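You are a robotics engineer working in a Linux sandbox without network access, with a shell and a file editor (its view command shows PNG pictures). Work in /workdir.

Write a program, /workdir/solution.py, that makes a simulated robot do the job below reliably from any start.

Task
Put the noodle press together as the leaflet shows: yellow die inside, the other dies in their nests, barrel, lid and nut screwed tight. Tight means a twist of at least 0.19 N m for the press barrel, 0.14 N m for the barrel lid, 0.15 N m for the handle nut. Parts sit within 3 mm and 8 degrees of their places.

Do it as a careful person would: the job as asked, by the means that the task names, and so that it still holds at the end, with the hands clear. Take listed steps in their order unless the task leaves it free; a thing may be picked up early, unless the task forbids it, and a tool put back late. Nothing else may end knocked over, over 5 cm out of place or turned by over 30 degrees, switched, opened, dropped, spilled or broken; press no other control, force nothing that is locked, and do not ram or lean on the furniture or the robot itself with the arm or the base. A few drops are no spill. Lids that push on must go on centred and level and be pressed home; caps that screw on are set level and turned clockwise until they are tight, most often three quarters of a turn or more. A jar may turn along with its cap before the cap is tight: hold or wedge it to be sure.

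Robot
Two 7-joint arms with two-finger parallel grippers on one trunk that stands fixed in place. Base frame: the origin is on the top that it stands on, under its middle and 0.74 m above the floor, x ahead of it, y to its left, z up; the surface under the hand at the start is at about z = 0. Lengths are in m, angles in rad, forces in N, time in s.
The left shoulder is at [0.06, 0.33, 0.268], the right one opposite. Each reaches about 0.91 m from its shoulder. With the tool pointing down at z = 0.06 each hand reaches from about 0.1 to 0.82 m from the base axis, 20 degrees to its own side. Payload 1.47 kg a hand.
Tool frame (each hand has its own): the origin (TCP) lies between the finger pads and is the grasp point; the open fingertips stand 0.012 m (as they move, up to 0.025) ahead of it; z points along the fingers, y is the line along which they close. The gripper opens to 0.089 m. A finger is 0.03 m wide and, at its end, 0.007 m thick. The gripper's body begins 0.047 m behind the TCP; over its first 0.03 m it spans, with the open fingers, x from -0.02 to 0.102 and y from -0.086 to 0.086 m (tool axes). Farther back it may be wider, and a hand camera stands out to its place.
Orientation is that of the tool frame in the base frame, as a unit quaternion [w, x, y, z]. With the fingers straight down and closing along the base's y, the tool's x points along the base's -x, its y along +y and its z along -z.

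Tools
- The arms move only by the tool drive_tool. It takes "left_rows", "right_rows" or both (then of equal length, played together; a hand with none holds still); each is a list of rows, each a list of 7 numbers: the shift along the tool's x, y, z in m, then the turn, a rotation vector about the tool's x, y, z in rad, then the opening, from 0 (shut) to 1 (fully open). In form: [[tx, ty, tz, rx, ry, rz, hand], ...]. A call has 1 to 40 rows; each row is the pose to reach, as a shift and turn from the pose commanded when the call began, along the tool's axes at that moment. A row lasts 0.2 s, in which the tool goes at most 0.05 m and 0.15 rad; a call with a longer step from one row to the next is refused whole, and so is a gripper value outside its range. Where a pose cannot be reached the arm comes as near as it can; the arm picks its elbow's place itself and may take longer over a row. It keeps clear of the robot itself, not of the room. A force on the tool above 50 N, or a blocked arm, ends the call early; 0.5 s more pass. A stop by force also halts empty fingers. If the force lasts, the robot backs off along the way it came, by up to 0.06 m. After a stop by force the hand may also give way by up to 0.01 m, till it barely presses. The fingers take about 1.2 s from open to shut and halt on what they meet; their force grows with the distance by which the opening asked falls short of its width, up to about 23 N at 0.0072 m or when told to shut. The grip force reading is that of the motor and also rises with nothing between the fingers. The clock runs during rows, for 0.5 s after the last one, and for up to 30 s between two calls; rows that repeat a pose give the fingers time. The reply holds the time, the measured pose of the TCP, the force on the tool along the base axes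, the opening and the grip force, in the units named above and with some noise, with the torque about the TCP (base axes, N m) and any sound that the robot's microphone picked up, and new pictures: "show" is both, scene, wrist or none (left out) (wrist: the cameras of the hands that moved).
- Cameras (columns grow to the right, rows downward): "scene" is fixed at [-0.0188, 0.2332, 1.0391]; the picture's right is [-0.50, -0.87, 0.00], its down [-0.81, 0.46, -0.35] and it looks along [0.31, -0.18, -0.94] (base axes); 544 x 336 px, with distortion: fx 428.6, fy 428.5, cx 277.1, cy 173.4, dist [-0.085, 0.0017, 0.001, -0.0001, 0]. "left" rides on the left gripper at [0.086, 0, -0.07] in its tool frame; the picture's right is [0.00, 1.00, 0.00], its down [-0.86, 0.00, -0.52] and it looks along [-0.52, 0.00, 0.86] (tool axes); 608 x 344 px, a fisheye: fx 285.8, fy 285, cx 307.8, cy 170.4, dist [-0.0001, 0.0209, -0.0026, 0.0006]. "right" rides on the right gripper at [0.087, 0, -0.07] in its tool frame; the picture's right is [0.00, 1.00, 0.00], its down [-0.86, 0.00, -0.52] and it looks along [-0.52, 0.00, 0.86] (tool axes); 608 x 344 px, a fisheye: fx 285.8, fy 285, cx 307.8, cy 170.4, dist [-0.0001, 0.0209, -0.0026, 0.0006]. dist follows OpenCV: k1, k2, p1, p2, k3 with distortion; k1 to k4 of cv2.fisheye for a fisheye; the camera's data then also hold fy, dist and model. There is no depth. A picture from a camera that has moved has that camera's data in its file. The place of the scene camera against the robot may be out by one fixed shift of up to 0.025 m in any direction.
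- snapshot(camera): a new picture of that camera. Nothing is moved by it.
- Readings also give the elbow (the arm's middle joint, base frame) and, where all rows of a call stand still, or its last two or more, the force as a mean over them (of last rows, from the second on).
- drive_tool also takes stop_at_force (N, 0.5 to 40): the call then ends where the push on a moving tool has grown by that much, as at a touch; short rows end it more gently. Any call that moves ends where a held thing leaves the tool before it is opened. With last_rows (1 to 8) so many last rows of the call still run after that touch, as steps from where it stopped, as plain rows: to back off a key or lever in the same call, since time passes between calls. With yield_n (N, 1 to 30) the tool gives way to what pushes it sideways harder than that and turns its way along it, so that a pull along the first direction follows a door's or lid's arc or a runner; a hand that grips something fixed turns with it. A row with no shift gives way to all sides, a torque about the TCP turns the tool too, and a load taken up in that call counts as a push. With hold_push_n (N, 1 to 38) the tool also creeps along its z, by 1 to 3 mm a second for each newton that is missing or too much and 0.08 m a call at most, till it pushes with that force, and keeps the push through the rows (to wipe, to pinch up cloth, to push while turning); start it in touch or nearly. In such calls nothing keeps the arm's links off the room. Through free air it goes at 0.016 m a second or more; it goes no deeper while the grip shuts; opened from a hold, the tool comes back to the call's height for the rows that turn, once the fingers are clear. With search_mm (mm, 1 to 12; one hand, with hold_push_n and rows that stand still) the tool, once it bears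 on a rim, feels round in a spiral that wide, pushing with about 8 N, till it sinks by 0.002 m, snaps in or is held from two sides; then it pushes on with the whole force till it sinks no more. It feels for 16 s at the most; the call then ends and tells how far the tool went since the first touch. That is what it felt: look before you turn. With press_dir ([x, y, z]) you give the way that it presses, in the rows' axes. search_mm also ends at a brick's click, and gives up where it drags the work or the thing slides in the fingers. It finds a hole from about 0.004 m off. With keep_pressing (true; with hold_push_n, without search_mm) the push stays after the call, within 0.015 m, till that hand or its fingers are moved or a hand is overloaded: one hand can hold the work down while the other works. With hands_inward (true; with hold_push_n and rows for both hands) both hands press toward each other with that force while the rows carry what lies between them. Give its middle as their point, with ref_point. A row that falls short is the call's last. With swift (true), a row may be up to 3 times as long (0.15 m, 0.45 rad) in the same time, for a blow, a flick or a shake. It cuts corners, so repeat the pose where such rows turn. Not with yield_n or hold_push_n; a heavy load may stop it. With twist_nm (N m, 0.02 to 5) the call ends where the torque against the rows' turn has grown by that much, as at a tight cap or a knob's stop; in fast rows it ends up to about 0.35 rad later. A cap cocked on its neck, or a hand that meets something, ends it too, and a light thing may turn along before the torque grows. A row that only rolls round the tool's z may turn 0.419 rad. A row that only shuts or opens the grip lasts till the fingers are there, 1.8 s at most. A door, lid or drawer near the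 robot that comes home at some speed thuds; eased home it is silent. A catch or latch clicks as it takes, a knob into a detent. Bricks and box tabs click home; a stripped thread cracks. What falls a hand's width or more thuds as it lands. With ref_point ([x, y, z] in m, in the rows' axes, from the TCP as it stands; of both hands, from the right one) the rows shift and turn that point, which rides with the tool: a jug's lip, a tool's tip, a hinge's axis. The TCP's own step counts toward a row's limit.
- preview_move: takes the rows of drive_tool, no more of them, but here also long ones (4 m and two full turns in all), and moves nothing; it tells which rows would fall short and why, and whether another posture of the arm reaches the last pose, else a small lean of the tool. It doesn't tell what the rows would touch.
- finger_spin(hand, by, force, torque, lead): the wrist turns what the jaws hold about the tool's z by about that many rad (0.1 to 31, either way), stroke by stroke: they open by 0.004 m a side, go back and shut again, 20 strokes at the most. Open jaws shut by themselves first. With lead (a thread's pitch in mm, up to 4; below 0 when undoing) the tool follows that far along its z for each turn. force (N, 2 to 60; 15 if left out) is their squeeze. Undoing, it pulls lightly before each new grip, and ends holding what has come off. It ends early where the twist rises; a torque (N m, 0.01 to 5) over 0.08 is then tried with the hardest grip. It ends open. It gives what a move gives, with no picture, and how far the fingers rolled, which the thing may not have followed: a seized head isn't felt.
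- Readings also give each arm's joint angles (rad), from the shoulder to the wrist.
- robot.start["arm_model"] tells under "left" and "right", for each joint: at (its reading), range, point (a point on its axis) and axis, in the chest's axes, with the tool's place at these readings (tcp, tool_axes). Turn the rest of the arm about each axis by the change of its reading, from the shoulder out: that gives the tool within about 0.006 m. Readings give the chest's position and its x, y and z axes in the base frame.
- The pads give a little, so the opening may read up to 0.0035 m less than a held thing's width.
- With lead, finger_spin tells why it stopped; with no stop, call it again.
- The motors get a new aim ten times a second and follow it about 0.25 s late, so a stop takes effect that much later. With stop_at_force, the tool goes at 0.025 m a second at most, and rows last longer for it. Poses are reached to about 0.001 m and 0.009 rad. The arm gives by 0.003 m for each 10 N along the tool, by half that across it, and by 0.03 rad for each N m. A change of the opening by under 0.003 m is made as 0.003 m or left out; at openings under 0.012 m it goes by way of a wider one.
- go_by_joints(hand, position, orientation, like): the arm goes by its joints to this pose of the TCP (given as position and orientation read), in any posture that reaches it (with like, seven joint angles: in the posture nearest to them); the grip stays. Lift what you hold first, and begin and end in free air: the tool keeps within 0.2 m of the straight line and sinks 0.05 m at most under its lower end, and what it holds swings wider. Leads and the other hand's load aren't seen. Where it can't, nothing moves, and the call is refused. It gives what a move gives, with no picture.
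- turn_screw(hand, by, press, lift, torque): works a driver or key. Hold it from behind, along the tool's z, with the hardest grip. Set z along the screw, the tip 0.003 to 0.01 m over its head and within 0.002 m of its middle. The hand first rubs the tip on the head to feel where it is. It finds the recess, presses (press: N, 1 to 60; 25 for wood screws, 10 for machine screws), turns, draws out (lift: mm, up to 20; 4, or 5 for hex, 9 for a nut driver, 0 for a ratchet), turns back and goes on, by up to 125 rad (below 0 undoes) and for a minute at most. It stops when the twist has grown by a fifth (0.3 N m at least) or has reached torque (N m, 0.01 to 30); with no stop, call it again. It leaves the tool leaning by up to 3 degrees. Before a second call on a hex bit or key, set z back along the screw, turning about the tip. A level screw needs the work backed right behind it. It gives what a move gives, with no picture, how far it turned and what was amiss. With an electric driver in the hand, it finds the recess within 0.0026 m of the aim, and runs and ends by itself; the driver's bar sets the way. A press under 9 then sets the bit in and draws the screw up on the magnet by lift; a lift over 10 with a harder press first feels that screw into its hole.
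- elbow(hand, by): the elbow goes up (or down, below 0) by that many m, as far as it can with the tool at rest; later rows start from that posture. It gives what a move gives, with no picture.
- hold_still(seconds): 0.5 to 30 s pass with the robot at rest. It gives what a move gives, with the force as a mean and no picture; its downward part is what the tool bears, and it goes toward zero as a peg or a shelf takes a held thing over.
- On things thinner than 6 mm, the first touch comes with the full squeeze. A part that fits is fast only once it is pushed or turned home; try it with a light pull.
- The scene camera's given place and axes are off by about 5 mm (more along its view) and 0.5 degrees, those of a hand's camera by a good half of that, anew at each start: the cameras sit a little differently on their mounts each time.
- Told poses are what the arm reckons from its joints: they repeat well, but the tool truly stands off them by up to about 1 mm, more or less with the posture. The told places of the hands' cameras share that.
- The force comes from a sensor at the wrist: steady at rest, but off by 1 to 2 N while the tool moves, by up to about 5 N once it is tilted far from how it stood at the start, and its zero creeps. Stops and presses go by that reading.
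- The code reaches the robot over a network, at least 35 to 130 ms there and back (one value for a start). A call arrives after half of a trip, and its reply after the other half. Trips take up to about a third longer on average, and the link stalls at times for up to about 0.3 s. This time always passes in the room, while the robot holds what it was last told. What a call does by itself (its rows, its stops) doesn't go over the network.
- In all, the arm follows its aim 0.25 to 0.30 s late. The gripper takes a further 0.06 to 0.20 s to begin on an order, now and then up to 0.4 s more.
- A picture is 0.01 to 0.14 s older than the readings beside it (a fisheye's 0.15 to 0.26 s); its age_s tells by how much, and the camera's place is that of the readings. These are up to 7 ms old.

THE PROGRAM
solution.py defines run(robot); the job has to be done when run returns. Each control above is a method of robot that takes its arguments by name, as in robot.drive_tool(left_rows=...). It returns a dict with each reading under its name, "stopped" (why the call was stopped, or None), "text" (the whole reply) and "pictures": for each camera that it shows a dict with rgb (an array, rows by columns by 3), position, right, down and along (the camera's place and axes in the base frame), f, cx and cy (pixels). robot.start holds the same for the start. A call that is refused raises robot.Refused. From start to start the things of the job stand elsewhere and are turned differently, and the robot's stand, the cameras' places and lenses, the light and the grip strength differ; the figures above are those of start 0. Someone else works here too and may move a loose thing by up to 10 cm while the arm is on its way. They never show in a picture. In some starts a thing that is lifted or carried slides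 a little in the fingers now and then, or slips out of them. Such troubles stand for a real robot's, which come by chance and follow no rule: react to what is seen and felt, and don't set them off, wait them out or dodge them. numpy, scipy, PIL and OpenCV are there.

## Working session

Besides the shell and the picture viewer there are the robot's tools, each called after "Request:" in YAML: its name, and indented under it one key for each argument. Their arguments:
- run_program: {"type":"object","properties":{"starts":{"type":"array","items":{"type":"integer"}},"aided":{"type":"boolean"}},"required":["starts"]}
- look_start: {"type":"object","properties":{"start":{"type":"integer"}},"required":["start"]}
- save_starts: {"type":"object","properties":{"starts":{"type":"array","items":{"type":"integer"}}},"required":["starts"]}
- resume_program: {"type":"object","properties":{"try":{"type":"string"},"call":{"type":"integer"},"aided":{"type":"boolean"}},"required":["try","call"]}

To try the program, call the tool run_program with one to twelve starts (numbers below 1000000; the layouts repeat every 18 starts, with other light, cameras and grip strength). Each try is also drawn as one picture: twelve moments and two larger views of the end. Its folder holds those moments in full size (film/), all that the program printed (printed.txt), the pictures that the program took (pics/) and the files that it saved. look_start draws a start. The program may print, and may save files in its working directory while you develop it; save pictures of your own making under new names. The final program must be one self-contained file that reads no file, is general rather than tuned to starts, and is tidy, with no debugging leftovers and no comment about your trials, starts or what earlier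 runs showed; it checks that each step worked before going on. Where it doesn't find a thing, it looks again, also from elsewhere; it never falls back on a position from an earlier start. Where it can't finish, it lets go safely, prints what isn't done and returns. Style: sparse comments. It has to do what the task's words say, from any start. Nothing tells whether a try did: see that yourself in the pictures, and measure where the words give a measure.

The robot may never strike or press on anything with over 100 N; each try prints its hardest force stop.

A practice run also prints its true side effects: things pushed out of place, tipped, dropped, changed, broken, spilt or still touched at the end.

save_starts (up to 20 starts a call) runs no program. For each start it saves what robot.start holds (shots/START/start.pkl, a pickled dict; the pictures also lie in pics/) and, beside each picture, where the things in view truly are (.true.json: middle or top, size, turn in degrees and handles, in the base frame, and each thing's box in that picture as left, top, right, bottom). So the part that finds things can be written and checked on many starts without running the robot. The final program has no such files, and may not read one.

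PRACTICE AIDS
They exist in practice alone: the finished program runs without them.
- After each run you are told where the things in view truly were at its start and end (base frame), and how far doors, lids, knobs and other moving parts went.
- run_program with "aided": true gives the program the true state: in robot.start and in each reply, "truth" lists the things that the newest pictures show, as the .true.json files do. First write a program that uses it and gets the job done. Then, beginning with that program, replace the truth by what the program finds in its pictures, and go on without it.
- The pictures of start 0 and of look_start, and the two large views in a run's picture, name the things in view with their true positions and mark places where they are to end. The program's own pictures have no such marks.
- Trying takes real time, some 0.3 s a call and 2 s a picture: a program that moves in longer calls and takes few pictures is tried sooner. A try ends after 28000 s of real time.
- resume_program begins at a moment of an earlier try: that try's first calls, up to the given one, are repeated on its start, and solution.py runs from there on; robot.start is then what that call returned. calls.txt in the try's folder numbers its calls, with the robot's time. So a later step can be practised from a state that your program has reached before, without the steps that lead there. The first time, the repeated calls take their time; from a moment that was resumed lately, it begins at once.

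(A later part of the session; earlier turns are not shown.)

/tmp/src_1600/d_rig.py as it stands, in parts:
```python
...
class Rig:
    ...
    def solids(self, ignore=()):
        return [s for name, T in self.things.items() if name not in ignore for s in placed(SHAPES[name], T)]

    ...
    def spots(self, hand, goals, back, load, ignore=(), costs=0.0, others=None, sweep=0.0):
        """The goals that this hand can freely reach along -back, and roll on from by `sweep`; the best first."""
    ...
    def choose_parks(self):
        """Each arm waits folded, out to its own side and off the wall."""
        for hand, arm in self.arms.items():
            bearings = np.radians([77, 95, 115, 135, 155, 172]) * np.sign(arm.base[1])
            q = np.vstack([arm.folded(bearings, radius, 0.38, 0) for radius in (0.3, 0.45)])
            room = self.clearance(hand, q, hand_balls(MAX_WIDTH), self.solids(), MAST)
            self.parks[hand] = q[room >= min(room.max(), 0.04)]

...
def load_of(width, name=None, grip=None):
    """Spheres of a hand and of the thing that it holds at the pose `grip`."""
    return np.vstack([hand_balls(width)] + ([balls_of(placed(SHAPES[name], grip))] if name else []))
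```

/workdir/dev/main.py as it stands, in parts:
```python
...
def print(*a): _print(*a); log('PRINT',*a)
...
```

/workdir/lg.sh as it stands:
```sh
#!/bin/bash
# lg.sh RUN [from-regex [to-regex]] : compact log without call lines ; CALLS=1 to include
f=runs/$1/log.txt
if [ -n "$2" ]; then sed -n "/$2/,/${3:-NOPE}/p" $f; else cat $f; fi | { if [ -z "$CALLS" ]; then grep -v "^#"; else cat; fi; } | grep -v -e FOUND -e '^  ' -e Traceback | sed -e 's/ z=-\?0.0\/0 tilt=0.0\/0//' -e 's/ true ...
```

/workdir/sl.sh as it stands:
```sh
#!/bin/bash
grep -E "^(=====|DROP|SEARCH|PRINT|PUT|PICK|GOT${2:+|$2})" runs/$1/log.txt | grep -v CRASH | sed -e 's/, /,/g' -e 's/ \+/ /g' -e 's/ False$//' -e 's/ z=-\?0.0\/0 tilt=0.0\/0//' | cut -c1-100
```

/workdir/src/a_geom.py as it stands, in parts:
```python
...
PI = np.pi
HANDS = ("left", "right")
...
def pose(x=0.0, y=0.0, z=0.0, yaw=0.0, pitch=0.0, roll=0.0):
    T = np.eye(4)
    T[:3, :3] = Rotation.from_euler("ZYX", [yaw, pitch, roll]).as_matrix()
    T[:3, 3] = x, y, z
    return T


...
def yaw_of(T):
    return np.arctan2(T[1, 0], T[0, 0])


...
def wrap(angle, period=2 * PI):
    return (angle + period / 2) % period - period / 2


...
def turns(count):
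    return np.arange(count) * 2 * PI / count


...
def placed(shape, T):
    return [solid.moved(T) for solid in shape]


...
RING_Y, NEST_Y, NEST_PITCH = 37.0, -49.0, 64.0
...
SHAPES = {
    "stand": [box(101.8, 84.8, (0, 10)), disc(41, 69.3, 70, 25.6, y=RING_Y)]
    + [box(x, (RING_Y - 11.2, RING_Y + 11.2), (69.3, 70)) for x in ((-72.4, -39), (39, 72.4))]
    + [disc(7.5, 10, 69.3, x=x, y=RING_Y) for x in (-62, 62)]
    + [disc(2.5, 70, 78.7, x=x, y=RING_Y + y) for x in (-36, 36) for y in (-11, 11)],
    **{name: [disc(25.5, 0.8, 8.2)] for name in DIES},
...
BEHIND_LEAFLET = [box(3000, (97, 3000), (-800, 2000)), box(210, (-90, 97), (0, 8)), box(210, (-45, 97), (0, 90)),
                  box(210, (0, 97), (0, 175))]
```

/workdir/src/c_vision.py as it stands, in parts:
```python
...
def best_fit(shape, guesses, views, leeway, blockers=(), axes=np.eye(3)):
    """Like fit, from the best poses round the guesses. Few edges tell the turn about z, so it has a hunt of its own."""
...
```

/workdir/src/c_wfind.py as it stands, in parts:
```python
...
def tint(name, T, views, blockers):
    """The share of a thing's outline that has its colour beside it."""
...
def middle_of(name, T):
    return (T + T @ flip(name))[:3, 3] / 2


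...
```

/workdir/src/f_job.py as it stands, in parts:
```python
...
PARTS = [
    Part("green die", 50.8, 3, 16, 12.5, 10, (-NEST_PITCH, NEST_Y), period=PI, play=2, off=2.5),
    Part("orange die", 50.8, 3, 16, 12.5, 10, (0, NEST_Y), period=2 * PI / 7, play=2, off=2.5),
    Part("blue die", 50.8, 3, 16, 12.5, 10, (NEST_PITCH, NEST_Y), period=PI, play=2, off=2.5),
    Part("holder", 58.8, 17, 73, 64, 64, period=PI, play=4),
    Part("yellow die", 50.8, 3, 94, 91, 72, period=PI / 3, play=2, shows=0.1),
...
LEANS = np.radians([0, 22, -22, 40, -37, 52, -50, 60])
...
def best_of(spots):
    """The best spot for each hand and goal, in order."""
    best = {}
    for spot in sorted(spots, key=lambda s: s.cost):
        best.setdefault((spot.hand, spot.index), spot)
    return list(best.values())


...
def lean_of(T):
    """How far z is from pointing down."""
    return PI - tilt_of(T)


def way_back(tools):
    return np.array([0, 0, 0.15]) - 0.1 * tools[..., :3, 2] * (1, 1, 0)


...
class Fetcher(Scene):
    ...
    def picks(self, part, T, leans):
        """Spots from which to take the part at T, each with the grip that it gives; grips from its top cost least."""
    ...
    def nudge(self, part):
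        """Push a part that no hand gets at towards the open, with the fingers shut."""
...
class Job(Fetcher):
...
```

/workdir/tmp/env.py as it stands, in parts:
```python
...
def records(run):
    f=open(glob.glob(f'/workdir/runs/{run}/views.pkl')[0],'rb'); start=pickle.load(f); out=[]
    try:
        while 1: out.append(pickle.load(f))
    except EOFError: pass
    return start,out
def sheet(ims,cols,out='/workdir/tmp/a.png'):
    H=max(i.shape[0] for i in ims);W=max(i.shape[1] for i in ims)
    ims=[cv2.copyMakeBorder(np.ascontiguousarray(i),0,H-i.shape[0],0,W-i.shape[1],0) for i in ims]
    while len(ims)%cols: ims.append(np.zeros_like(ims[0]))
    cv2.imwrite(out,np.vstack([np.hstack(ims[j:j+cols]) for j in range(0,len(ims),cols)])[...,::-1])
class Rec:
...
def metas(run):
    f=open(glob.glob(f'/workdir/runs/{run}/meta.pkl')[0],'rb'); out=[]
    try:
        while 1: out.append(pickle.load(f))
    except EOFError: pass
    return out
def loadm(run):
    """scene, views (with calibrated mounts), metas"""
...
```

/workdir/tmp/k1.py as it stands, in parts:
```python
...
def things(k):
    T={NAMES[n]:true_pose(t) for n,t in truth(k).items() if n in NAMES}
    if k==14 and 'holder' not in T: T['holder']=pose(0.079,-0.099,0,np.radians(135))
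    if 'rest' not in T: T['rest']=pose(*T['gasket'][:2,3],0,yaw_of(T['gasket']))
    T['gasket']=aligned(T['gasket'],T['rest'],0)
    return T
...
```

```bash
cd /workdir && cat src/b_arm.py | sed -n 1,154p; cat /tmp/p3.py
```

```text
# ---------------------------------------------------------------- the robot's body

MAX_WIDTH = 0.0888


def reach_of_tips(width):
    """How far the fingertips stand ahead of the TCP; they swing on 55 mm links."""
    return np.sqrt(0.055 ** 2 - (width / 2 - 0.0089) ** 2) - 0.03


def finger_shape(width):
    w, t = 500 * width, 1000 * reach_of_tips(width)
    one = [box(15, (w, w + 7), (t - 11, t)), box(15, (w, w + 12.5), (t - 42, t - 11)),
           box(12, (w - 2, w + 24), (t - 62, t - 42))]
    return one + placed(one, pose(yaw=PI))


def hand_balls(width):
    """Spheres (x, y, z, r) in the tool frame, with the room that they are to keep."""
    fingers = balls_of(finger_shape(width)) + (0, 0, 0, 0.001)
    knuckle = 0.044 + 0.4 * width, -0.042 - 0.3 * width
    body = [(0, side * knuckle[0], knuckle[1], 0.014) for side in (-1, 1)]
    body += [(0, y, z, r) for y in (-0.03, 0, 0.03) for z, r in ((-0.068, 0.03), (-0.1, 0.036), (-0.135, 0.04))]
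    body += [(0, 0, -0.175, 0.046), (-0.04, 0, -0.102, 0.032), (0.06, 0, -0.108, 0.014), (0.093, 0, -0.083, 0.027)]
    return np.vstack([fingers, body])


MAST = np.array([(0, 0, 0.02, 0.055)] + [(x, 0, 0.092, 0.035) for x in (-0.09, -0.045, 0, 0.045)]
                + [(0.02 - z / 4, 0, z, 0.032) for z in np.arange(0.13, 1.0, 0.04)])


def rodrigues(axis, angle):
    K = np.cross(np.eye(3), axis)
    return np.eye(3) + np.sin(angle)[:, None, None] * K + (1 - np.cos(angle))[:, None, None] * (K @ K)


class Arm:
    """Kinematics of one arm; postures come in batches, a row each."""

    def __init__(self, model, chest):
        self.zero = np.array(model["at"])
        self.low, self.high = np.array(model["range"]).T
        self.points = np.array(model["point"]) + chest
        self.axes = np.array(model["axis"]) / norm(model["axis"])[:, None]
        self.tool = pose(*np.array(model["tcp"]) + chest)
        self.tool[:3, :3] = Rotation.from_matrix(np.array(model["tool_axes"]).T).as_matrix()
        self.base, self.roll_sense = self.points[0, :2], np.sign(self.axes[6] @ self.tool[:3, 2])
        self.random = np.random.default_rng(0)
        self.column = np.array([(*self.base, z, 0.05) for z in np.arange(0.04, 0.25, 0.03)]
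                               + [(*self.base, -0.015, 0.07)])

    def forward(self, q):
        """Tool poses, and a point on and the direction of each joint's axis."""
        R, t = np.tile(np.eye(3), (len(q), 1, 1)), np.zeros((len(q), 3))
        points, axes = [], []
        for point, axis, angle in zip(self.points, self.axes, (q - self.zero).T):
            points.append(R @ point + t)
            axes.append(R @ axis)
            R = R @ rodrigues(axis, angle)
            t = points[-1] - R @ point
        T = np.tile(np.eye(4), (len(q), 1, 1))
        T[:, :3, :3], T[:, :3, 3] = R, t
        return T @ self.tool, np.stack(points, 1), np.stack(axes, 1)

    def follow(self, goals, q, steps=4):
        """Postures for the goal poses by the least joint motion, and whether they get there."""
        for step in range(steps + 1):
            T, points, axes = self.forward(q)
            shift = goals[:, :3, 3] - T[:, :3, 3]
            turn = Rotation.from_matrix(goals[:, :3, :3] @ T[:, :3, :3].transpose(0, 2, 1)).as_rotvec()
            if step == steps:
                return q, (norm(shift) < 3e-4) & (norm(turn) < 2e-3)
            J = np.concatenate([np.cross(axes, T[:, None, :3, 3] - points), 0.3 * axes], 2)
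            error = np.c_[shift, 0.3 * turn][..., None]
            change = (J @ np.linalg.solve(J.transpose(0, 2, 1) @ J + 1e-4 * np.eye(6), error))[..., 0]
            q = q + change / np.maximum(1, np.abs(change).max(1, keepdims=True) / 0.5)

    def postures(self, goals, tries=1):
        """`tries` postures for each goal, the plainest first, and whether they reach it."""
        goals = np.repeat(goals, tries, 0)
        number = np.arange(len(goals)) % tries
        wrist = goals[:, :2, 3] - 0.2 * goals[:, :2, 2] - self.base
        span = np.clip(norm(wrist), 0.2, 0.65)
        azimuth = np.arctan2(wrist[:, 1], wrist[:, 0]) * self.axes[0, 2]
        swing, zero = 0.6 * ((number + 1) // 2) * (-1) ** number, 0 * span
        q = np.c_[azimuth + swing, 2.5 * span - 0.9, -swing, 3.3 - 3 * span, zero, zero + 0.8, zero]
        q[number > 4] = self.random.uniform(self.low, self.high, q[number > 4].shape)
        x_axis = (goals[:, None, :3, 0] @ self.forward(q)[0][:, :3, :3])[:, 0]
        q[:, 6] += np.arctan2(x_axis[:, 1], x_axis[:, 0]) * self.roll_sense
        for _ in range(8):
            q[:, 1::2] = np.clip(q[:, 1::2], self.low[1::2] + 0.2, self.high[1::2] - 0.2)
            q, there = self.follow(goals, q)
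        q[:, ::2] = wrap(q[:, ::2])
        return q, there

    def folded(self, bearings, radius, height, roll):
        """Postures with the tool pointing down at this distance from the base, and the last joint at `roll`."""
        q = self.postures(np.array([pose(*self.base, height, a) @ downward((radius, 0, 0), 0) for a in bearings]))[0]
        q[:, 6] = roll
        return q

    def waypoints(self, ends, count):
        """Postures to pass between two ends: straight over them, or about `count` at random and some folded ones."""
        ways = self.random.uniform((-0.7, -0.7, 1), (0.7, 0.7, 1), (count // 15, 3)) if count else np.array([(0, 0, 1)])
        q, found = np.repeat(ends, len(ways), 0), []
        tools = self.forward(q)[0]
        for height in np.arange(0.05, 0.36, 0.08 if count else 0.05):
            q, there = self.follow(shifted(tools, height * np.tile(ways, (2, 1))), q, 8)
            found.append(q[there])
        if count:
            points = self.random.uniform((0.1, -0.35, 0.2), (0.5, 0.35, 0.5), (count, 3)) + (0, self.base[1], 0)
            q, there = self.postures(np.array([downward(p, 0) for p in points]), 3)
            q[:, 6] = self.random.uniform(-2.9, 2.9, len(q))
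            found.append(q[there])
            found += [self.folded(turns(10) + self.random.random(), 0.15, 0.46, roll) for roll in (-2.4, 2.4)]
        q = np.vstack(found)
        return q[self.slack(q) > 0.06]

    def apart(self, postures, q):
        """How far the joints of each of these postures lie from those of q, at the most."""
        points = self.forward(np.vstack([postures, q]))[1]
        return norm(points[:-1] - points[-1]).max(1)

    def slack(self, q):
        return np.minimum(q - self.low, self.high - q).min(-1)

    def balls(self, q, load):
        """Spheres of the upper arm, of the forearm, and of the wrist with `load` (tool frame)."""
        T, P, A = self.forward(q)
        shoulder, top, elbow, wrist, flange = P[:, 1], P[:, 2], P[:, 3], P[:, 4], P[:, 6]
        root = wrist - A[:, 4] * ((wrist - elbow) * A[:, 4]).sum(1, keepdims=True)
        head = flange - A[:, 6] * ((flange - wrist) * A[:, 6]).sum(1, keepdims=True)

        def chain(a, b, count, radius):
            return np.stack([np.c_[a + (b - a) * k, np.full(len(q), radius)] for k in np.linspace(0, 1, count)], 1)

        def across(centre, axis, half, radius):
            return chain(centre - half * axis, centre + half * axis, 3, radius)

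        upper = [across(shoulder + k * (top - shoulder), A[:, 1], 0.065, 0.052) for k in (0, 0.2, 0.4)]
        upper += [chain(shoulder + 0.6 * (top - shoulder), top, 3, 0.056)]
        fore = [across(elbow, A[:, 3], 0.05, 0.052), across(root, A[:, 3], 0.04, 0.052), chain(root, wrist, 8, 0.054)]
        hand = [across(wrist, A[:, 5], 0.035, 0.05), chain(head, head + 0.03 * T[:, :3, 2], 2, 0.048),
                np.dstack([carry(T, load[:, :3]), np.tile(load[:, 3], (len(q), 1))])]
        return [np.concatenate(part, 1) for part in (upper, fore, hand)]


def ball_gap(a, b):
    """The least gap between two sets of spheres, for each posture."""
    square = (a[..., :3] ** 2).sum(-1)[..., None] + (b[..., :3] ** 2).sum(-1)[..., None, :]
    span = np.sqrt(np.maximum(square - 2 * a[..., :3] @ np.swapaxes(b[..., :3], -1, -2), 0))
    return (span - a[..., 3, None] - b[..., None, :, 3]).min((-1, -2))
exec(open('/workdir/tmp/env.py').read())
st,R=records('054_start1003'); M=metas('054_start1003'); st=dict(R[-1]['state'],arm_model=st['arm_model'] if 'arm_model' in st else pickle.load(open('runs/053_start1003/views.pkl','rb'))['arm_model'])
s=Job(Rec(st)); s.things=dict(M[-1]['things']); s.press=list(M[-1]['press']); s.walls=placed(BEHIND_LEAFLET,s.things['leaflet']); s.choose_parks()
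s.spread=Delaunay([T[:2,3] for T in metas('053_start1003')[0]['things'].values()]+[a.base for a in s.arms.values()])
def mk(foot,tilt,az): return pose(*foot,np.radians(az),np.radians(tilt))
for T in (mk((0.539,-0.003,0.014),39.5,-11),mk((0.539,0.15,0.014),39.5,10),mk((0.525,0.12,0.018),55,0),mk((0.535,-0.08,0.018),55,40)):
    s.things['plunger']=T; print(middle_of('plunger',T).round(3),distance(placed(SHAPES['leaflet'],s.things['leaflet']),carry(T,hull_of(SHAPES['plunger']))).min())
    t=time.time(); P=s.picks(PLUNGER,T,LEANS); print(len(P),[(p.hand,round(p.cost,1),round(np.degrees(lean_of(p.goal))),round(np.degrees(lean_of(g))),(1000*inverse(g)[:3,3]).round()) for p,g in P[:4]],time.time()-t)
    d=s.detour(PLUNGER,T,P); print(d[0],d[3] and np.degrees(tilt_of(d[3].goal@d[2])))
```

```bash
cd /workdir && cat src/d_rig.py; cat tmp/env.py tmp/ed.py
```

```text
# ---------------------------------------------------------------- moving

class NoWay(Trouble):
    """No free way was found; nothing has moved."""


class Refusal(Trouble):
    """The robot turned a call down."""


TRAVEL_HEIGHT, SELF_ROOM = 0.15, 0.028


class Spot:
    """A pose for one hand. `way` has the postures there and at `back` from it, between which the hand goes straight;
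    `park` is the posture in which the other arm is to wait."""

    def __init__(self, hand, goal, back, way, park, cost, index):
        self.hand, self.goal, self.back, self.way = hand, goal, back, way
        self.park, self.cost, self.index = park, cost, index


class Rig:
    """The robot, what is known of the things round it, and collision-free moves among them."""

    def __init__(self, robot):
        self.robot, self.state = robot, robot.start
        chest = np.array(self.state["chest position"])
        self.arms = {hand: Arm(self.state["arm_model"][hand], chest) for hand in HANDS}
        self.parks = {hand: self.joints(hand)[None] for hand in HANDS}
        self.mounts = {hand: np.eye(4) for hand in HANDS}
        self.aim = {hand: self.tool(hand) for hand in HANDS}
        self.opening = {hand: self.width(hand) for hand in HANDS}
        self.held, self.way_out = dict.fromkeys(HANDS), dict.fromkeys(HANDS)
        self.things, self.walls = {}, []
        self.attempt = 0

    def tool(self, hand):
        T = pose(*self.state[hand + "_position"])
        T[:3, :3] = Rotation.from_quat(np.roll(self.state[hand + "_orientation"], -1)).as_matrix()
        return T

    def joints(self, hand):
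        return np.array(self.state[hand + "_joint angles"])

    def width(self, hand):
        return min(self.state[hand + "_grip_width"], MAX_WIDTH)

    def solids(self, ignore=()):
        return [s for name, T in self.things.items() if name not in ignore for s in placed(SHAPES[name], T)]

    def load(self, hand):
        return load_of(self.width(hand), *self.held[hand] or ())

    def body(self, hand, q=None, load=None):
        """Spheres of an arm, for the other one to keep off; the fingers may come close."""
        q, load = self.joints(hand) if q is None else q, self.load(hand) if load is None else load
        load = load - np.outer(load[:, 2] > -0.035, (0, 0, 0, SELF_ROOM))
        return np.concatenate(self.arms[hand].balls(np.atleast_2d(q), load), 1).reshape(-1, 4)

    def view(self, hand):
        """The hand's picture in the last reply."""
        own, far = (self.arms[h].balls(self.joints(h)[None], hand_balls(self.width(h))) for h in (hand, other(hand)))
        balls = np.vstack([np.concatenate(own[:2] + far, 1)[0], MAST, *(arm.column for arm in self.arms.values())])
        return View(self.state["pictures"][hand], self.mounts[hand], self.tool(hand), self.width(hand), balls)

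    def look(self, hand):
        self.drive(hand, np.zeros((1, 6)), show="wrist")
        return self.view(hand)

    def clearance(self, hand, q, load, solids, others):
        """The least room between this arm and the table, the solids, the other spheres and itself."""
        upper, fore, end = self.arms[hand].balls(q, load)
        balls = np.concatenate([upper, fore, end], 1)
        table = balls[..., 2] + np.where(balls[..., 3] < 0.013, 0.02, -0.004)
        gap = (np.minimum(distance(solids + self.walls, balls[..., :3]), table) - balls[..., 3]).min(1)
        moving, columns = balls[:, upper.shape[1]:], np.vstack([arm.column for arm in self.arms.values()])
        own = np.min([ball_gap(end, upper), ball_gap(end[:, 5:], fore[:, :-2]), ball_gap(moving, columns),
                      ball_gap(balls, others), ball_gap(balls, MAST) + 0.02], 0)
        return np.minimum(gap, 2 * (own - SELF_ROOM))

    def spots(self, hand, goals, back, load, ignore=(), costs=0.0, others=None, sweep=0.0):
        """The goals that this hand can freely reach along -back, and roll on from by `sweep`; the best first."""
        arm, goals = self.arms[hand], np.array(goals)
        backs = np.broadcast_to(back, (len(goals), 3))
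        park = self.park_for(other(hand), goals[:, :3, 3].mean(0)) if others is None else None
        others = self.body(other(hand), park) if others is None else others
        solids = self.solids(ignore)
        costs = costs + 0.5 * self.attempt * arm.random.random(len(goals))
        tries = 5 + min(300 // len(goals), 80)
        q, there = arm.postures(goals, tries)
        index = np.repeat(np.arange(len(goals)), tries)
        room, slack, first = np.full(len(q), np.inf), np.full(len(q), np.inf), q
        for share in np.linspace(0, 1, 4):
            keep = there & (room > 0) & (np.minimum(slack, arm.slack(q)) > 0.1)
            q, first, index, room, slack = q[keep], first[keep], index[keep], room[keep], slack[keep]
            if not len(q):
                return []
            q, there = arm.follow(shifted(goals[index], share * backs[index]), q, 6)
            for roll in np.linspace(0, sweep, 5) if sweep and not share else [0]:
                rolled = q + np.r_[np.zeros(6), roll * arm.roll_sense]
                slack = np.minimum(slack, arm.slack(rolled))
                room = np.minimum(room, self.clearance(hand, rolled, load, solids, others))
        cost = (costs[index] + 3 * np.exp(-room / 0.004) + np.exp(-room / 0.02) + 2 * np.exp(-slack / 0.2)
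                + 0.15 * q[:, 2] ** 2 + 0.25 * q[:, 4] ** 2 + 0.5 * np.maximum(1.2 - q[:, 3], 0))
        return [Spot(hand, goals[index[k]], backs[index[k]], np.array([first[k], q[k]]), park, cost[k], index[k])
                for k in np.argsort(cost) if there[k] and room[k] > 0 and slack[k] > 0.1]

    def route(self, hand, goal):
        """Postures from here to the goal posture, with free straight joint moves between them."""
        arm, load, others = self.arms[hand], self.load(hand), self.body(other(hand))
        solids = self.solids()
        ends = np.array([self.joints(hand), goal])
        tools = arm.forward(ends)[0]
        end_room = self.clearance(hand, ends, load, solids, others)

        def lowest(T):
            return (carry(T, load[:, :3])[..., 2] - load[:, 3]).min(1)

        def free(q):
            T = arm.forward(q)[0]
            away = T[:, None, :3, 3] - tools[:, :3, 3]
            needed = np.minimum((end_room + 0.3 * norm(away)).min(1), room) - 0.002
            height = np.minimum((lowest(tools) + norm(away[..., :2])).min(1), TRAVEL_HEIGHT) - 0.01
            return (self.clearance(hand, q, load, solids, others) > needed) & (lowest(T) > height)

        def joined(a, b):
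            return free(np.linspace(a, b, int(np.abs((a - b) * (1, 1, 1, 1, 0.6, 0.6, 0.3)).max() / 0.03) + 2)).all()

        nodes = ends
        for count, room in ((0, 0.035), (40, 0.035), (60, 0.018), (150, 0.012)):
            nodes = np.vstack([nodes, arm.waypoints(ends, count)])
            path = shortest_path(nodes[free(nodes) | (np.arange(len(nodes)) < 2)], joined)
            if path:
                return path
        raise NoWay(f"no free way for the {hand} arm")

    def call(self, method, **arguments):
        try:
            self.state = getattr(self.robot, method)(**arguments)
        except self.robot.Refused as refusal:
            raise Refusal(str(refusal)) from refusal
        for hand in HANDS:
            if self.held[hand] and self.width(hand) < self.opening[hand] + 0.002:
                name, self.held[hand] = self.held[hand][0], None
                self.aim[hand] = self.tool(hand)
                fall = self.aim[hand][:3, 3] * np.linspace((1, 1, 0), (1, 1, 1), 50)
                landings = (distance(self.solids(["leaflet"]), fall) < 0.01) | (fall[:, 2] == 0)
                self.things[name] = pose(*fall[landings][-1])
                raise Trouble(f"the {name} slipped out")
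        return self.state["stopped"]

    def travel(self, hand, goal):
        """Go to a posture through free air, in legs short enough to stay on the planned way."""
        self.withdraw(hand)
        path = self.route(hand, goal)
        for a, b in zip(path, path[1:]):
            legs = int(np.ceil(np.abs((a - b) * (1, 1, 1, 1, 0.7, 0.7, 0.2)).max() / 0.7 - 0.01))
            for q in np.linspace(a, b, legs + 1)[1:]:
                stopped = self.leg(hand, q)
                if stopped or self.arms[hand].apart(q, self.joints(hand)) > 0.06:
                    raise Trouble(f"the {hand} arm left its way ({stopped})")

    def leg(self, hand, q):
        way = self.arms[hand].forward(np.linspace(self.joints(hand), q, 41)[1:])[0]
        quaternion = np.roll(Rotation.from_matrix(way[-1, :3, :3]).as_quat(), 1)
        try:
            stopped = self.call("go_by_joints", hand=hand, position=way[-1, :3, 3].tolist(),
                                orientation=quaternion.tolist(), like=q.tolist())
        except Refusal:
            # Joint moves keep wider of the robot than rows do.
            for part in (way[:20], way[20:]):
                if self.drive(hand, [to_vector(T) for T in inverse(self.aim[hand]) @ part]) or self.out_of_reach():
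                    return "rows fell short"
            return None
        self.aim[hand] = self.tool(hand) if stopped else way[-1]
        return stopped

    def drive(self, hand, steps, **options):
        """Play (shift, turn) steps, given from the commanded pose."""
        rows = [[*map(float, step), self.opening[hand] / MAX_WIDTH] for step in steps]
        stopped = self.call("drive_tool", **{hand + "_rows": rows}, **options)
        astray = stopped or self.out_of_reach() or "hold_push_n" in options
        self.aim[hand] = self.tool(hand) if astray else self.aim[hand] @ from_vector(steps[-1])
        return stopped

    def out_of_reach(self):
        return "out of reach" in self.state["text"]

    def line(self, hand, goal, step=0.03, touch=None):
        """Go straight to the goal; with `touch` (N), tell whether a touch ended the move."""
        options = {"stop_at_force": touch} if touch else {}
        for allowed in (1, 2):
            move = to_vector(inverse(self.aim[hand]) @ goal)
            count = min(int(max(norm(move[:3]) / step, norm(move[3:]) / 0.12)) + 1, 40)
            stopped = self.drive(hand, np.linspace(0, 1, count + 1)[1:, None] * move, **options)
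            if stopped and not touch:
                break
            miss = to_vector(inverse(self.tool(hand)) @ goal)
            if stopped or norm(miss[:3]) < 0.002 * allowed and norm(miss[3:]) < 0.02 * allowed:
                return bool(stopped)
            self.aim[hand] = self.tool(hand)
        raise Trouble(f"the {hand} hand fell short ({stopped})")

    def jaws(self, hand, width):
        self.opening[hand] = float(np.clip(width, 0, MAX_WIDTH))
        self.drive(hand, np.zeros((1, 6)))
        return self.width(hand)

    def go(self, spot):
        hand, idle = spot.hand, other(spot.hand)
        self.withdraw(hand)
        parked = self.arms[idle].apart(self.parks[idle], self.joints(idle)).min() < 0.05
        if spot.park is not None and not (parked and ball_gap(self.body(hand, spot.way), self.body(idle)) > 0.09):
            try:
                self.park(idle, spot.park)
            except NoWay:
                self.park(hand)
                self.park(idle, spot.park)
        self.travel(hand, spot.way[1])
        self.way_out[hand] = spot.goal[:3, 3] + spot.back

    def withdraw(self, hand):
        """Back straight out to where the last approach began."""
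        point, self.way_out[hand] = self.way_out[hand], None
        if point is not None and norm(point - self.aim[hand][:3, 3]) > 0.003:
            self.line(hand, shifted(self.aim[hand], point - self.aim[hand][:3, 3]))

    def choose_parks(self):
        """Each arm waits folded, out to its own side and off the wall."""
        for hand, arm in self.arms.items():
            bearings = np.radians([77, 95, 115, 135, 155, 172]) * np.sign(arm.base[1])
            q = np.vstack([arm.folded(bearings, radius, 0.38, 0) for radius in (0.3, 0.45)])
            room = self.clearance(hand, q, hand_balls(MAX_WIDTH), self.solids(), MAST)
            self.parks[hand] = q[room >= min(room.max(), 0.04)]

    def park_for(self, hand, point):
        """The first waiting posture that keeps well off the air over a point."""
        air = np.array([(*point[:2], z, 0) for z in np.arange(0.1, 0.6, 0.05)])
        gaps = ball_gap(np.concatenate(self.arms[hand].balls(self.parks[hand], self.load(hand)), 1), air)
        return self.parks[hand][np.argmax(np.minimum(gaps, 0.2))]

    def park(self, hand, posture=None):
        """Go to this waiting posture, or else to the one with the most room."""
        if posture is None:
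            room = self.clearance(hand, self.parks[hand], self.load(hand), [], self.body(other(hand)))
            posture = self.parks[hand][np.argmax(np.minimum(room, 0.1))]
        if self.arms[hand].apart(posture, self.joints(hand)) > 0.05:
            self.travel(hand, posture)


def other(hand):
    return HANDS[hand == "left"]


def shortest_path(stops, joined):
    """From the first of the postures to the second, over pairs that are `joined`; that is tried only when needed."""
    length = norm((stops[:, None] - stops) * (1, 1, 0.7, 0.7, 0.5, 0.5, 0.2)) + 0.1
    if len(stops) > 20:
        length = length ** 2
    tried = set()
    for _ in range(200):
        before = dijkstra(length, indices=0, return_predecessors=True)[1]
        if before[1] < 0:
            break
        path = [1]
        while path[0]:
            path.insert(0, before[path[0]])
        for a, b in set(zip(path, path[1:])) - tried:
            if not joined(stops[a], stops[b]):
                length[a, b] = length[b, a] = np.inf
                break
            tried.add((a, b))
        else:
            for k in range(len(path) - 2, 0, -1):
                if joined(stops[path[k - 1]], stops[path[k + 1]]):
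                    del path[k]
            return list(stops[path])
    return None


def load_of(width, name=None, grip=None):
    """Spheres of a hand and of the thing that it holds at the pose `grip`."""
    return np.vstack([hand_balls(width)] + ([balls_of(placed(SHAPES[name], grip))] if name else []))
import pickle,time,json,glob,sys
sys.path.insert(0,'/workdir')
import os
for f in sorted(glob.glob('/workdir/src/[a-y]_*.py')): exec(compile(open(f).read(),f,'exec'))
Part.middle=lambda p,T: middle_of(p.name,T)
np.set_printoptions(precision=3,suppress=True,linewidth=150)
NAMES={'press stand':'stand','thin noodle die':'yellow die','flat noodle die':'green die','thick noodle die':'orange die','wide noodle die':'blue die','die holder':'holder','barrel gasket':'gasket','press plunger':'plunger','buffer ring':'buffer ring','press handle':'handle','press barrel':'barrel','barrel lid':'lid','handle nut':'nut','leaflet':'leaflet','wooden rest':'rest'}
def true_pose(t):
    n=NAMES[t['name']]; a=np.radians(t['yaw']); x,y,z=t['centre']
    if n=='barrel' and t['foot_top_z'][1]-t['foot_top_z'][0]<0.07: return pose(x,y,z,a,PI/2)@pose(z=-0.04)
    return pose(x,y,t['foot_top_z'][0],a)
class Fake:
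    Refused=RuntimeError
    def __init__(s,k): s.start=pickle.load(open(f'/workdir/shots/{k}/start.pkl','rb'))
class Kin:
    """kinematic stand-in for the robot"""
    Refused=RuntimeError
    def __init__(s,k):
        s.start=pickle.load(open(f'/workdir/shots/{k}/start.pkl','rb')); s.s=dict(s.start); s.s['pictures']={}; s.n=0
        s.arms={h:Arm(s.start['arm_model'][h],np.array([0,0,0.268])) for h in HANDS}
    def put(s,h,q):
        T=s.arms[h].forward(np.array([q]))[0][0]; s.s=dict(s.s); s.n+=1
        s.s['text']=''; s.s[h+'_joint angles']=list(q); s.s[h+'_position']=T[:3,3].tolist(); s.s[h+'_orientation']=np.roll(Rotation.from_matrix(T[:3,:3]).as_quat(),1).tolist(); return s.s
    def go_by_joints(s,hand,position,orientation,like): return s.put(hand,like)
    def drive_tool(s,left_rows=None,right_rows=None,**kw):
        h='left' if left_rows else 'right'; a=s.arms[h]; q=np.array([s.s[h+'_joint angles']]); T=a.forward(q)[0][0]
        for r in left_rows or right_rows: q,_=a.follow((T@from_vector(np.array(r[:6])))[None],q)
        s.s[h+'_grip_width']=r[6]*MAX_WIDTH; return s.put(h,q[0])
def records(run):
    f=open(glob.glob(f'/workdir/runs/{run}/views.pkl')[0],'rb'); start=pickle.load(f); out=[]
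    try:
        while 1: out.append(pickle.load(f))
    except EOFError: pass
    return start,out
def sheet(ims,cols,out='/workdir/tmp/a.png'):
    H=max(i.shape[0] for i in ims);W=max(i.shape[1] for i in ims)
    ims=[cv2.copyMakeBorder(np.ascontiguousarray(i),0,H-i.shape[0],0,W-i.shape[1],0) for i in ims]
    while len(ims)%cols: ims.append(np.zeros_like(ims[0]))
    cv2.imwrite(out,np.vstack([np.hstack(ims[j:j+cols]) for j in range(0,len(ims),cols)])[...,::-1])
class Rec:
    def __init__(s,st): s.start=st
def load(run,tags=None):
    st,R=records(run); r=Scene(Rec(st)); V=[]
    for x in R:
        if tags and x['tag'] not in tags: continue
        r.state=x['state']
        for h,p in x['state']['pictures'].items():
            if h not in HANDS: continue
            v=r.view(h)
            v.hand,v.tag,v.rgb,v.tool,v.truth,v.n,v.width=h,x['tag'],p['rgb'],r.tool(h),{n:true_pose(t) for n,t in x['truth'].items()},x['n'],r.width(h); V.append(v)
    return r,V
def draw(v,solids,k=2,crop=True,blockers=(),gamma=0.8,pad=25,mask=False):
    im=(255*np.clip(v.rgb/np.percentile(v.rgb,99),0,1)**gamma).astype(np.uint8)
    if mask: im[v.range<FAR]//=2; im[v.range<FAR,2]+=100
    im=cv2.resize(im,None,fx=k,fy=k,interpolation=cv2.INTER_CUBIC if k>1 else cv2.INTER_AREA); U=[]
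    for s in solids:
        P,uv,n=trace(v,s,blockers); U.append(uv)
        for p in (uv+0.5)*k-0.5: cv2.circle(im,tuple(np.round(p*16).astype(int).tolist()),8 if k<3 else 14,(0,255,0),-1,cv2.LINE_AA,4)
    U=np.vstack(U) if U else []
    if crop and len(U):
        a=np.maximum((U.min(0)-pad)*k,0).astype(int); b=((U.max(0)+pad)*k).astype(int); im=im[a[1]:b[1],a[0]:b[0]]
    return im[::-1,::-1]

RUNS=['019_start3','020_start21','020_start18','020_start2','020_start10']+[f'022_start{k}' for k in(37,40,41,42,43,52,53)]

def metas(run):
    f=open(glob.glob(f'/workdir/runs/{run}/meta.pkl')[0],'rb'); out=[]
    try:
        while 1: out.append(pickle.load(f))
    except EOFError: pass
    return out
def loadm(run):
    """scene, views (with calibrated mounts), metas"""
    M=metas(run); st,R=records(run); r=Scene(Rec(st))
    if M:
        for h in HANDS: r.mounts[h][:]=M[0]['mounts'][h]
    V=[]
    for x in R:
        r.state=x['state']
        for h,p in x['state']['pictures'].items():
            if h not in HANDS: continue
            v=r.view(h)
            v.hand,v.tag,v.rgb,v.tool,v.truth,v.n,v.width=h,x['tag'],p['rgb'],r.tool(h),{n:true_pose(t) for n,t in x['truth'].items()},x['n'],r.width(h); v.raw=x['truth']; V.append(v)
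    return r,V,M
def sub(path, old, new):
    path='/workdir/'+path; s=open(path).read(); assert s.count(old)==1, (path, s.count(old), old[:70]); open(path,'w').write(s.replace(old,new))
def between(path, a, b, new):
    path='/workdir/'+path; s=open(path).read(); i=s.index(a); j=s.index(b,i+1) if b else len(s); open(path,'w').write(s[:i]+new+s[j:])
A,V,W,D,E,F=('src/'+n+'.py' for n in('a_geom','c_vision','c_wfind','d_rig','e_scene','f_job'))
```

```bash
cd /workdir && cat > /tmp/p4.py <<'E'
exec(open('/workdir/tmp/env.py').read())
RUN='056_start140'
st,R=records(RUN); M=metas(RUN); st=dict(R[-1]['state'],arm_model=st['arm_model'])
s=Job(Rec(st)); s.things=dict(M[-1]['things']); s.press=list(M[-1]['press']); s.walls=placed(BEHIND_LEAFLET,s.things['leaflet']); s.choose_parks()
s.spread=Delaunay([T[:2,3] for T in M[0]['things'].values()]+[a.base for a in s.arms.values()])
p=PARTS[1]; T=s.things[p.name]; print(T, middle_of(p.name,T))
for n,X in s.things.items(): print(n,X[:3,3])
r,V,M=loadm(RUN)
sheet([v.rgb for v in V[-6:-2]],2)
E
OMP_NUM_THREADS=1 python /tmp/p4.py; ./lg.sh 056_start140 | tail -5 | cut -c1-150; grep -c . runs/056_start140/log.txt
```

```text
[[-0.08   0.091 -0.993  0.053]
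 [-0.654  0.747  0.121 -0.045]
 [ 0.753  0.658 -0.     0.025]
 [ 0.     0.     0.     1.   ]] [ 0.049 -0.045  0.025]
leaflet [0.583 0.079 0.   ]
stand [ 0.266 -0.186  0.   ]
blue die [0.034 0.183 0.   ]
holder [ 0.08  -0.099  0.   ]
yellow die [0.282 0.09  0.   ]
gasket [0.114 0.111 0.014]
barrel [ 0.386 -0.086  0.027]
plunger [ 0.481 -0.208  0.   ]
lid [ 0.599 -0.526  0.   ]
buffer ring [ 0.388 -0.433  0.   ]
handle [ 0.58  -0.171  0.   ]
nut [ 0.316 -0.402 -0.   ]
rest [0.115 0.111 0.   ]
green die [ 0.296 -0.26   0.01 ]
orange die [ 0.053 -0.045  0.025]
--- again orange die call 650 cpu 209
CLOSE orange die s=0.51 2 [ 0.049 -0.045  0.028] tilt 91 up
SEARCH orange die err=[0.3,1.0] z=25.4/-10 tilt=90.0/90 yaw=-97/-97 False
PRINT no hand gets at the orange die
PRINT not done: orange die,blue die,holder,yellow die,gasket,barrel,plunger,lid,buffer ring,handle,nut
790
```

View /workdir/tmp/a.png

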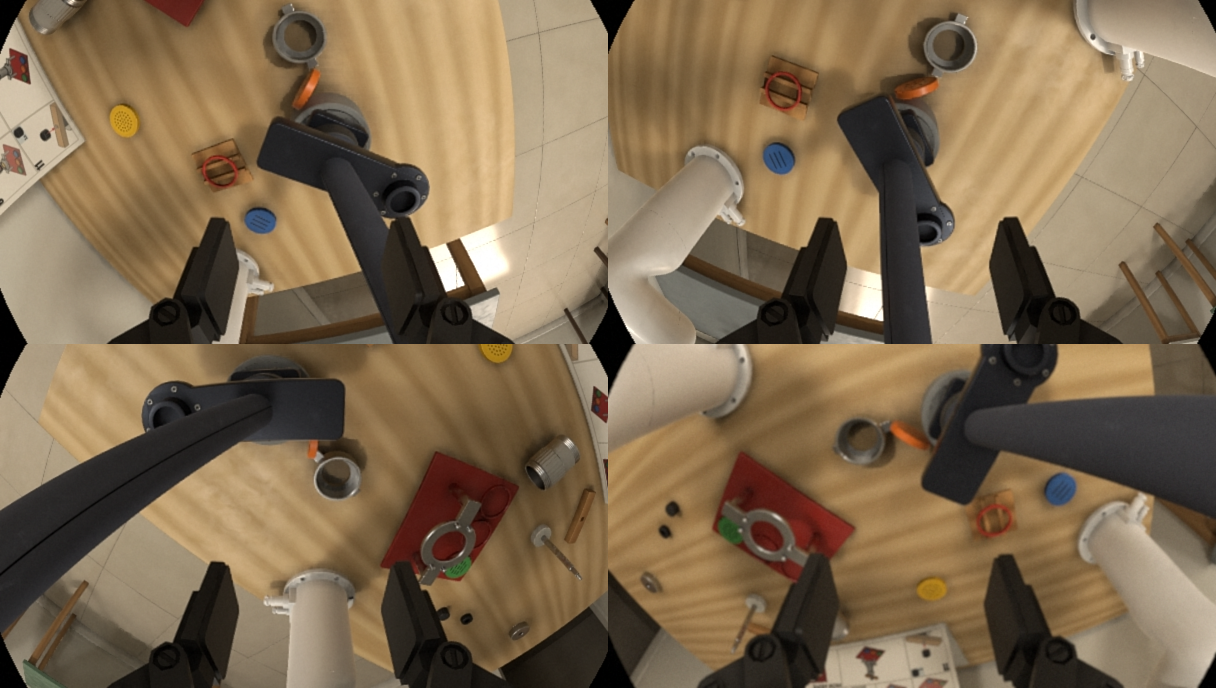

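```bash
cd /workdir && cat > /tmp/p4.py <<'E'
exec(open('/workdir/tmp/env.py').read())
RUN='056_start140'
st,R=records(RUN); M=metas(RUN); st=dict(R[-1]['state'],arm_model=st['arm_model'])
s=Job(Rec(st)); s.things=dict(M[-1]['things']); s.press=list(M[-1]['press']); s.walls=placed(BEHIND_LEAFLET,s.things['leaflet']); s.choose_parks()
s.spread=Delaunay([T[:2,3] for T in M[0]['things'].values()]+[a.base for a in s.arms.values()])
p=PARTS[1]; T=s.things[p.name]
def bs(name,starts,ends,width,costs):
    load, shifts = load_of(width), (starts - ends)[:, :3, 3]
    onward = {(hand, x.index): x.cost for hand in HANDS for x in best_of(s.spots(hand, ends, shifts, load, [name], costs))}
    st_=[x for hand in HANDS for x in s.spots(hand, starts, way_back(starts), load)]
    sp=[x for x in st_ if (x.hand,x.index) in onward]
    print('  sweep',len(starts),len(onward),len(best_of(st_)),len(best_of(sp)),[(x.hand,round(x.cost,1),(ends[x.index]-starts[x.index])[:2,3]) for x in best_of(sp)[:3]])
s.begin_sweep=bs
for rm in (None,'holder'):
    if rm: del s.things[rm]
    P=s.picks(p,T,LEANS); print(rm,len(P),[(q.hand,round(q.cost,1),round(np.degrees(lean_of(q.goal)))) for q,g in P[:4]])
    s.nudge(p)
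E
OMP_NUM_THREADS=1 python /tmp/p4.py; ./sl.sh 056_start137 | sed -n '/===== plunger/,/===== lid/p'
```

```text
None 0 []
  sweep 144 0 9 0 []
holder 0 []
  sweep 192 0 17 0 []
===== plunger call 736 cpu 317
PICK plunger right 0.2 lean 0
DROP plunger [ 0.398 -0.065 0.321]
PRINT the plunger slipped out
SEARCH plunger err=[172.5,-342.2] z=12.5/87 tilt=29.6/14 yaw=-9/-58
PICK plunger right 3.0 lean 41
PRINT the plunger is not where it was
SEARCH plunger err=[160.5,-115.8] z=30.9/87 tilt=105.3/14 yaw=-12/-58
PRINT no hand gets at the plunger
SEARCH plunger err=[173.0,-342.4] z=13.2/87 tilt=29.6/14 yaw=20/-58
PICK plunger right 3.6 lean 53
PRINT the fingers met something on the way to the plunger
SEARCH plunger err=[190.3,-323.2] z=13.2/81 tilt=29.6/0 yaw=64/-61
PRINT the plunger is not to be seen
SEARCH plunger err=[1.8,-4.9] z=164.2/81 tilt=3.7/0 yaw=21/-61
PICK plunger right 0.1 lean 4
PRINT the plunger is not where it was
SEARCH plunger err=[-1.4,0.6] z=81.0/81 tilt=0.0/0 yaw=4/-61 True
===== lid call 1483 cpu 678
```

```bash
cd /workdir && cat > /tmp/p5.py <<'E'
exec(open('/workdir/tmp/env.py').read())
st,R=records('056_start138'); last=None
for x in R:
    t=x['truth'].get('orange die')
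    if t and 'orange die' in x['seen']:
        k=(tuple(t['centre']),t.get('tilt'))
        if k!=last: print(x['n'],x['tag'],k)
        last=k
E
OMP_NUM_THREADS=1 python /tmp/p5.py; ./sl.sh 056_start138 | grep -E "=====|DROP"; grep -n "RING_Y\b.*=\|NEST_Y.*=" src/a_geom.py; sed -n '/^def best_fit/,/^def /p;/^def fit(/,/^def /p;/^def tint/,/^def /p' src/c_vision.py src/c_wfind.py
```

```text
3 survey ((0.237, -0.042, 0.005), 0)
168 insert orange die ((0.443, -0.194, 0.056), 0)
174 check orange die ((0.441, -0.194, 0.015), 0)
392 search barrel ((0.437, -0.195, 0.018), 7)
672 check lid ((0.437, -0.194, 0.018), 7)
846 check nut ((0.438, -0.194, 0.017), 7)
===== green die call 58 cpu 43
DROP green die [ 0.445 -0.258 0.05 ]
===== orange die call 149 cpu 58
===== blue die call 174 cpu 65
DROP blue die [ 0.437 -0.13 0.078]
===== holder call 202 cpu 67
===== yellow die call 223 cpu 69
===== gasket call 291 cpu 87
DROP gasket [ 0.4 -0.039 0.201]
===== barrel call 368 cpu 112
DROP barrel [ 0.468 -0.357 0.25 ]
===== tighten barrel call 492
===== plunger call 524 cpu 187
DROP plunger [ 0.355 -0.201 0.294]
===== lid call 560 cpu 191
DROP lid [ 0.355 -0.2 0.25 ]
===== tighten lid call 640
===== buffer ring call 672 cpu 221
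===== handle call 695 cpu 224
===== nut call 718 cpu 229
DROP nut [ 0.379 -0.397 0.257]
===== tighten nut call 783
159:RING_Y, NEST_Y, NEST_PITCH = 37.0, -49.0, 64.0
def fit(shape, T, views, leeway, blockers=(), axes=np.eye(3), reaches=(3, 2, 1.5), mount=None):
    """Move a shape onto the edges near it in the views; gives its pose and the share of its outline that shows.
    `leeway` is the likely error of its shift and turn along `axes`. The views' `mount`, if given, is corrected too."""
    prior = (np.r_[leeway, (0,) * 6 if mount is None else (0.003,) * 3 + (0.006,) * 3] + 1e-9) ** -2
    total, support = np.zeros(12), 0.0
    for reach in reaches:
        rows = []
        for view in views:
            uv, normals, J = levers(view, shape, T, blockers, axes)
            offsets, slope, edges = edges_along(view, uv, normals, reach)
            best = np.arange(len(uv)), (edges * slope ** 0.25 * np.exp(-(offsets / reach) ** 2)).argmax(1)
            rows.append((J, offsets[best], edges[best]))
        J, offset, weight = map(np.concatenate, zip(*rows))
        if len(J) < 10:
            return T, 0.0
        step = np.zeros(12)
        for scale in np.linspace(0.7, 0.3, 5) * reach:
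            trust = weight / (1 + ((offset - J @ step) / scale) ** 2) ** 2 / 4
            step = np.linalg.solve((J.T * trust) @ J + np.diag(prior), J.T @ (trust * offset) - prior * total)
        support = np.mean(weight * np.exp(-0.5 * (offset - J @ step) ** 2 / 0.8 ** 2))
        total += step
        T = stepped(T, step, axes)
        if mount is not None:
            mount[:] = mount @ from_vector(step[6:])
    return T, support


SCATTER = np.random.default_rng(0).normal(size=(3000, 6)) * np.linspace(0.2, 1.4, 3000)[:, None]


def hunt(shape, T, views, leeway, blockers, axes, count):
def best_fit(shape, guesses, views, leeway, blockers=(), axes=np.eye(3)):
    """Like fit, from the best poses round the guesses. Few edges tell the turn about z, so it has a hunt of its own."""
    starts = [start for T in guesses for start in hunt(shape, T, views, leeway, blockers, axes, 1 + 3 // len(guesses))]
    fits = [fit(shape, T, views, leeway, blockers, axes, (3, 2)) for T in starts]
    T = max(fits, key=lambda result: result[1])[0]
    T = hunt(shape, T, views, np.r_[np.zeros(5), leeway[5]], blockers, axes, 1)[0]
    return fit(shape, T, views, leeway, blockers, axes, (2, 1.5))


def fit_mount(shape, T, views):
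def tint(name, T, views, blockers):
    """The share of a thing's outline that has its colour beside it."""
    shares = [np.zeros(5)]
    for view in views:
        _, uv, normals = trace(view, placed(SHAPES[name], T), blockers)
        shares.append(likeness(sample(view.image, uv[:, None] + normals[:, None] * [[-1.5], [1.5]]), name).max(1))
    return np.concatenate(shares).mean()


def flip(name):
```

```bash
cd /workdir && cat > /tmp/p6.py <<'E'
exec(open('/workdir/tmp/env.py').read())
runs=sys.argv[1:]
for RUN in runs:
    try: r,V,M=loadm(RUN)
    except Exception as e: continue
    out=[]
    for m in M:
        if m['meta'] not in('check handle','check nut'): continue
        vs=[v for v in V if v.n==m['n']+1]
        if not vs: continue
        v=vs[0]; r.things=dict(m['things'])
        base=r.things['stand']@pose(0,RING_Y/1000,0.187)
        t=time.time()
        g=[base@pose(yaw=y) for y in turns(32)[:16]]
        T,sup=best_fit(SHAPES['handle'],g,[v],(0.001,0.001,0,0,0,0.06),r.solids(['handle']))
        sc=sup*np.sqrt(tint('handle',T,[v],r.solids(['handle'])))
        e=np.degrees(wrap(yaw_of(T)-np.radians(v.raw['handle']['yaw']),PI))
        out.append(f"{m['meta'][6]}:{e:.0f}/{sc:.2f}")
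    print(RUN,' '.join(out),f'{time.time()-t:.1f}s',flush=True)
E
ls runs | grep -E "^0(4[0-9]|5[0136])" | tr '\n' ' '; echo; (OMP_NUM_THREADS=1 python /tmp/p6.py $(ls runs | grep -E "^05[136]") > /tmp/o1.txt &  OMP_NUM_THREADS=1 python /tmp/p6.py $(ls runs | grep -E "^04[0-4]") > /tmp/o2.txt; wait); cat /tmp/o1.txt /tmp/o2.txt
```

```text
040_start13 041_start100 041_start101 041_start105 042_start102 042_start103 042_start104 042_start106 042_start107 042_start108 043_start103 044_start109 044_start110 044_start111 044_start112 044_start113 044_start114 045_start114 046_start115 046_start116 046_start117 046_start118 046_start119 046_start120 047_start115 047_start121 047_start122 047_start123 047_start124 047_start125 048_start126 048_start127 048_start128 048_start129 048_start130 048_start143 049_start1 049_start11 049_start12 049_start13 050_start13 051_start131 051_start132 051_start133 051_start134 051_start135 051_start136 053_start1003 053_start1004 056_start137 056_start138 056_start139 056_start140 
051_start131 h:-0/0.41 n:1/0.49 n:-0/0.48 n:0/0.44 0.4s
051_start132 h:0/0.42 n:1/0.26 n:1/0.34 n:0/0.36 0.4s
051_start133 h:0/0.30 n:-0/0.45 n:-0/0.34 n:0/0.49 0.4s
051_start134 h:0/0.36 n:0/0.37 n:-0/0.49 n:-0/0.49 0.5s
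051_start135 h:0/0.52 n:0/0.34 n:-0/0.36 n:-0/0.38 0.4s
051_start136 h:0/0.41 n:-0/0.35 n:-0/0.44 n:0/0.40 0.5s
053_start1003 h:-1/0.52 n:0/0.38 n:0/0.31 n:-1/0.38 0.5s
053_start1004 h:0/0.58 n:-1/0.51 n:-1/0.36 n:-1/0.38 0.5s
056_start137 h:0/0.43 n:-0/0.34 n:0/0.31 n:-0/0.58 0.4s
056_start138 h:-1/0.38 n:0/0.39 n:0/0.43 n:-1/0.44 0.5s
056_start139 n:0/0.50 0.5s
056_start140  2.7sTraceback (most recent call last):
  File "/tmp/p6.py", line 19, in <module>
    print(RUN,' '.join(out),f'{time.time()-t:.1f}s',flush=True)
                                           ^
NameError: name 't' is not defined
```

```bash
cd /workdir && sed -i "s/    out=\[\]/    out=[]; t=time.time()/" /tmp/p6.py; (OMP_NUM_THREADS=1 python /tmp/p6.py $(ls runs | grep -E "^04[6-9]") > /tmp/o1.txt &  OMP_NUM_THREADS=1 python /tmp/p6.py $(ls runs | grep -E "^04[1-5]") > /tmp/o2.txt; wait); cat /tmp/o1.txt /tmp/o2.txt | grep "h:\|n:" | cut -c5-70
```

```text
Shell command timed out.
Tool interaction exceeded 880.0 seconds.
```

```bash

```

```text
(no output)
```

```bash
cd /workdir; pkill -f p6.py; cat /tmp/o1.txt /tmp/o2.txt | grep "h:\|n:" | cut -c5-70; free -m | head -3; ps aux --sort=-%mem | head -4 | cut -c1-150
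```

```text
start116 h:0/0.53 n:-0/0.47 n:0/0.52 n:-1/0.51 0.5s
start100 h:1/0.44 n:1/0.41 n:0/0.41 n:0/0.46 0.5s
               total        used        free      shared  buff/cache   available
Mem:            3984         292        3781          13          70        3692
Swap:              0           0           0
USER       PID %CPU %MEM    VSZ   RSS TTY      STAT START   TIME COMMAND
root         1  0.4  0.3  67524 13300 ?        S<Ll 01:25   5:17 /process_api --firecracker-init --addr 0.0.0.0:2024 --max-ws-buffer-size 32768 --bloc
agent    23365  0.0  0.1   5392  4280 ?        Ss   20:25   0:00 bash /dev/fd/3
```

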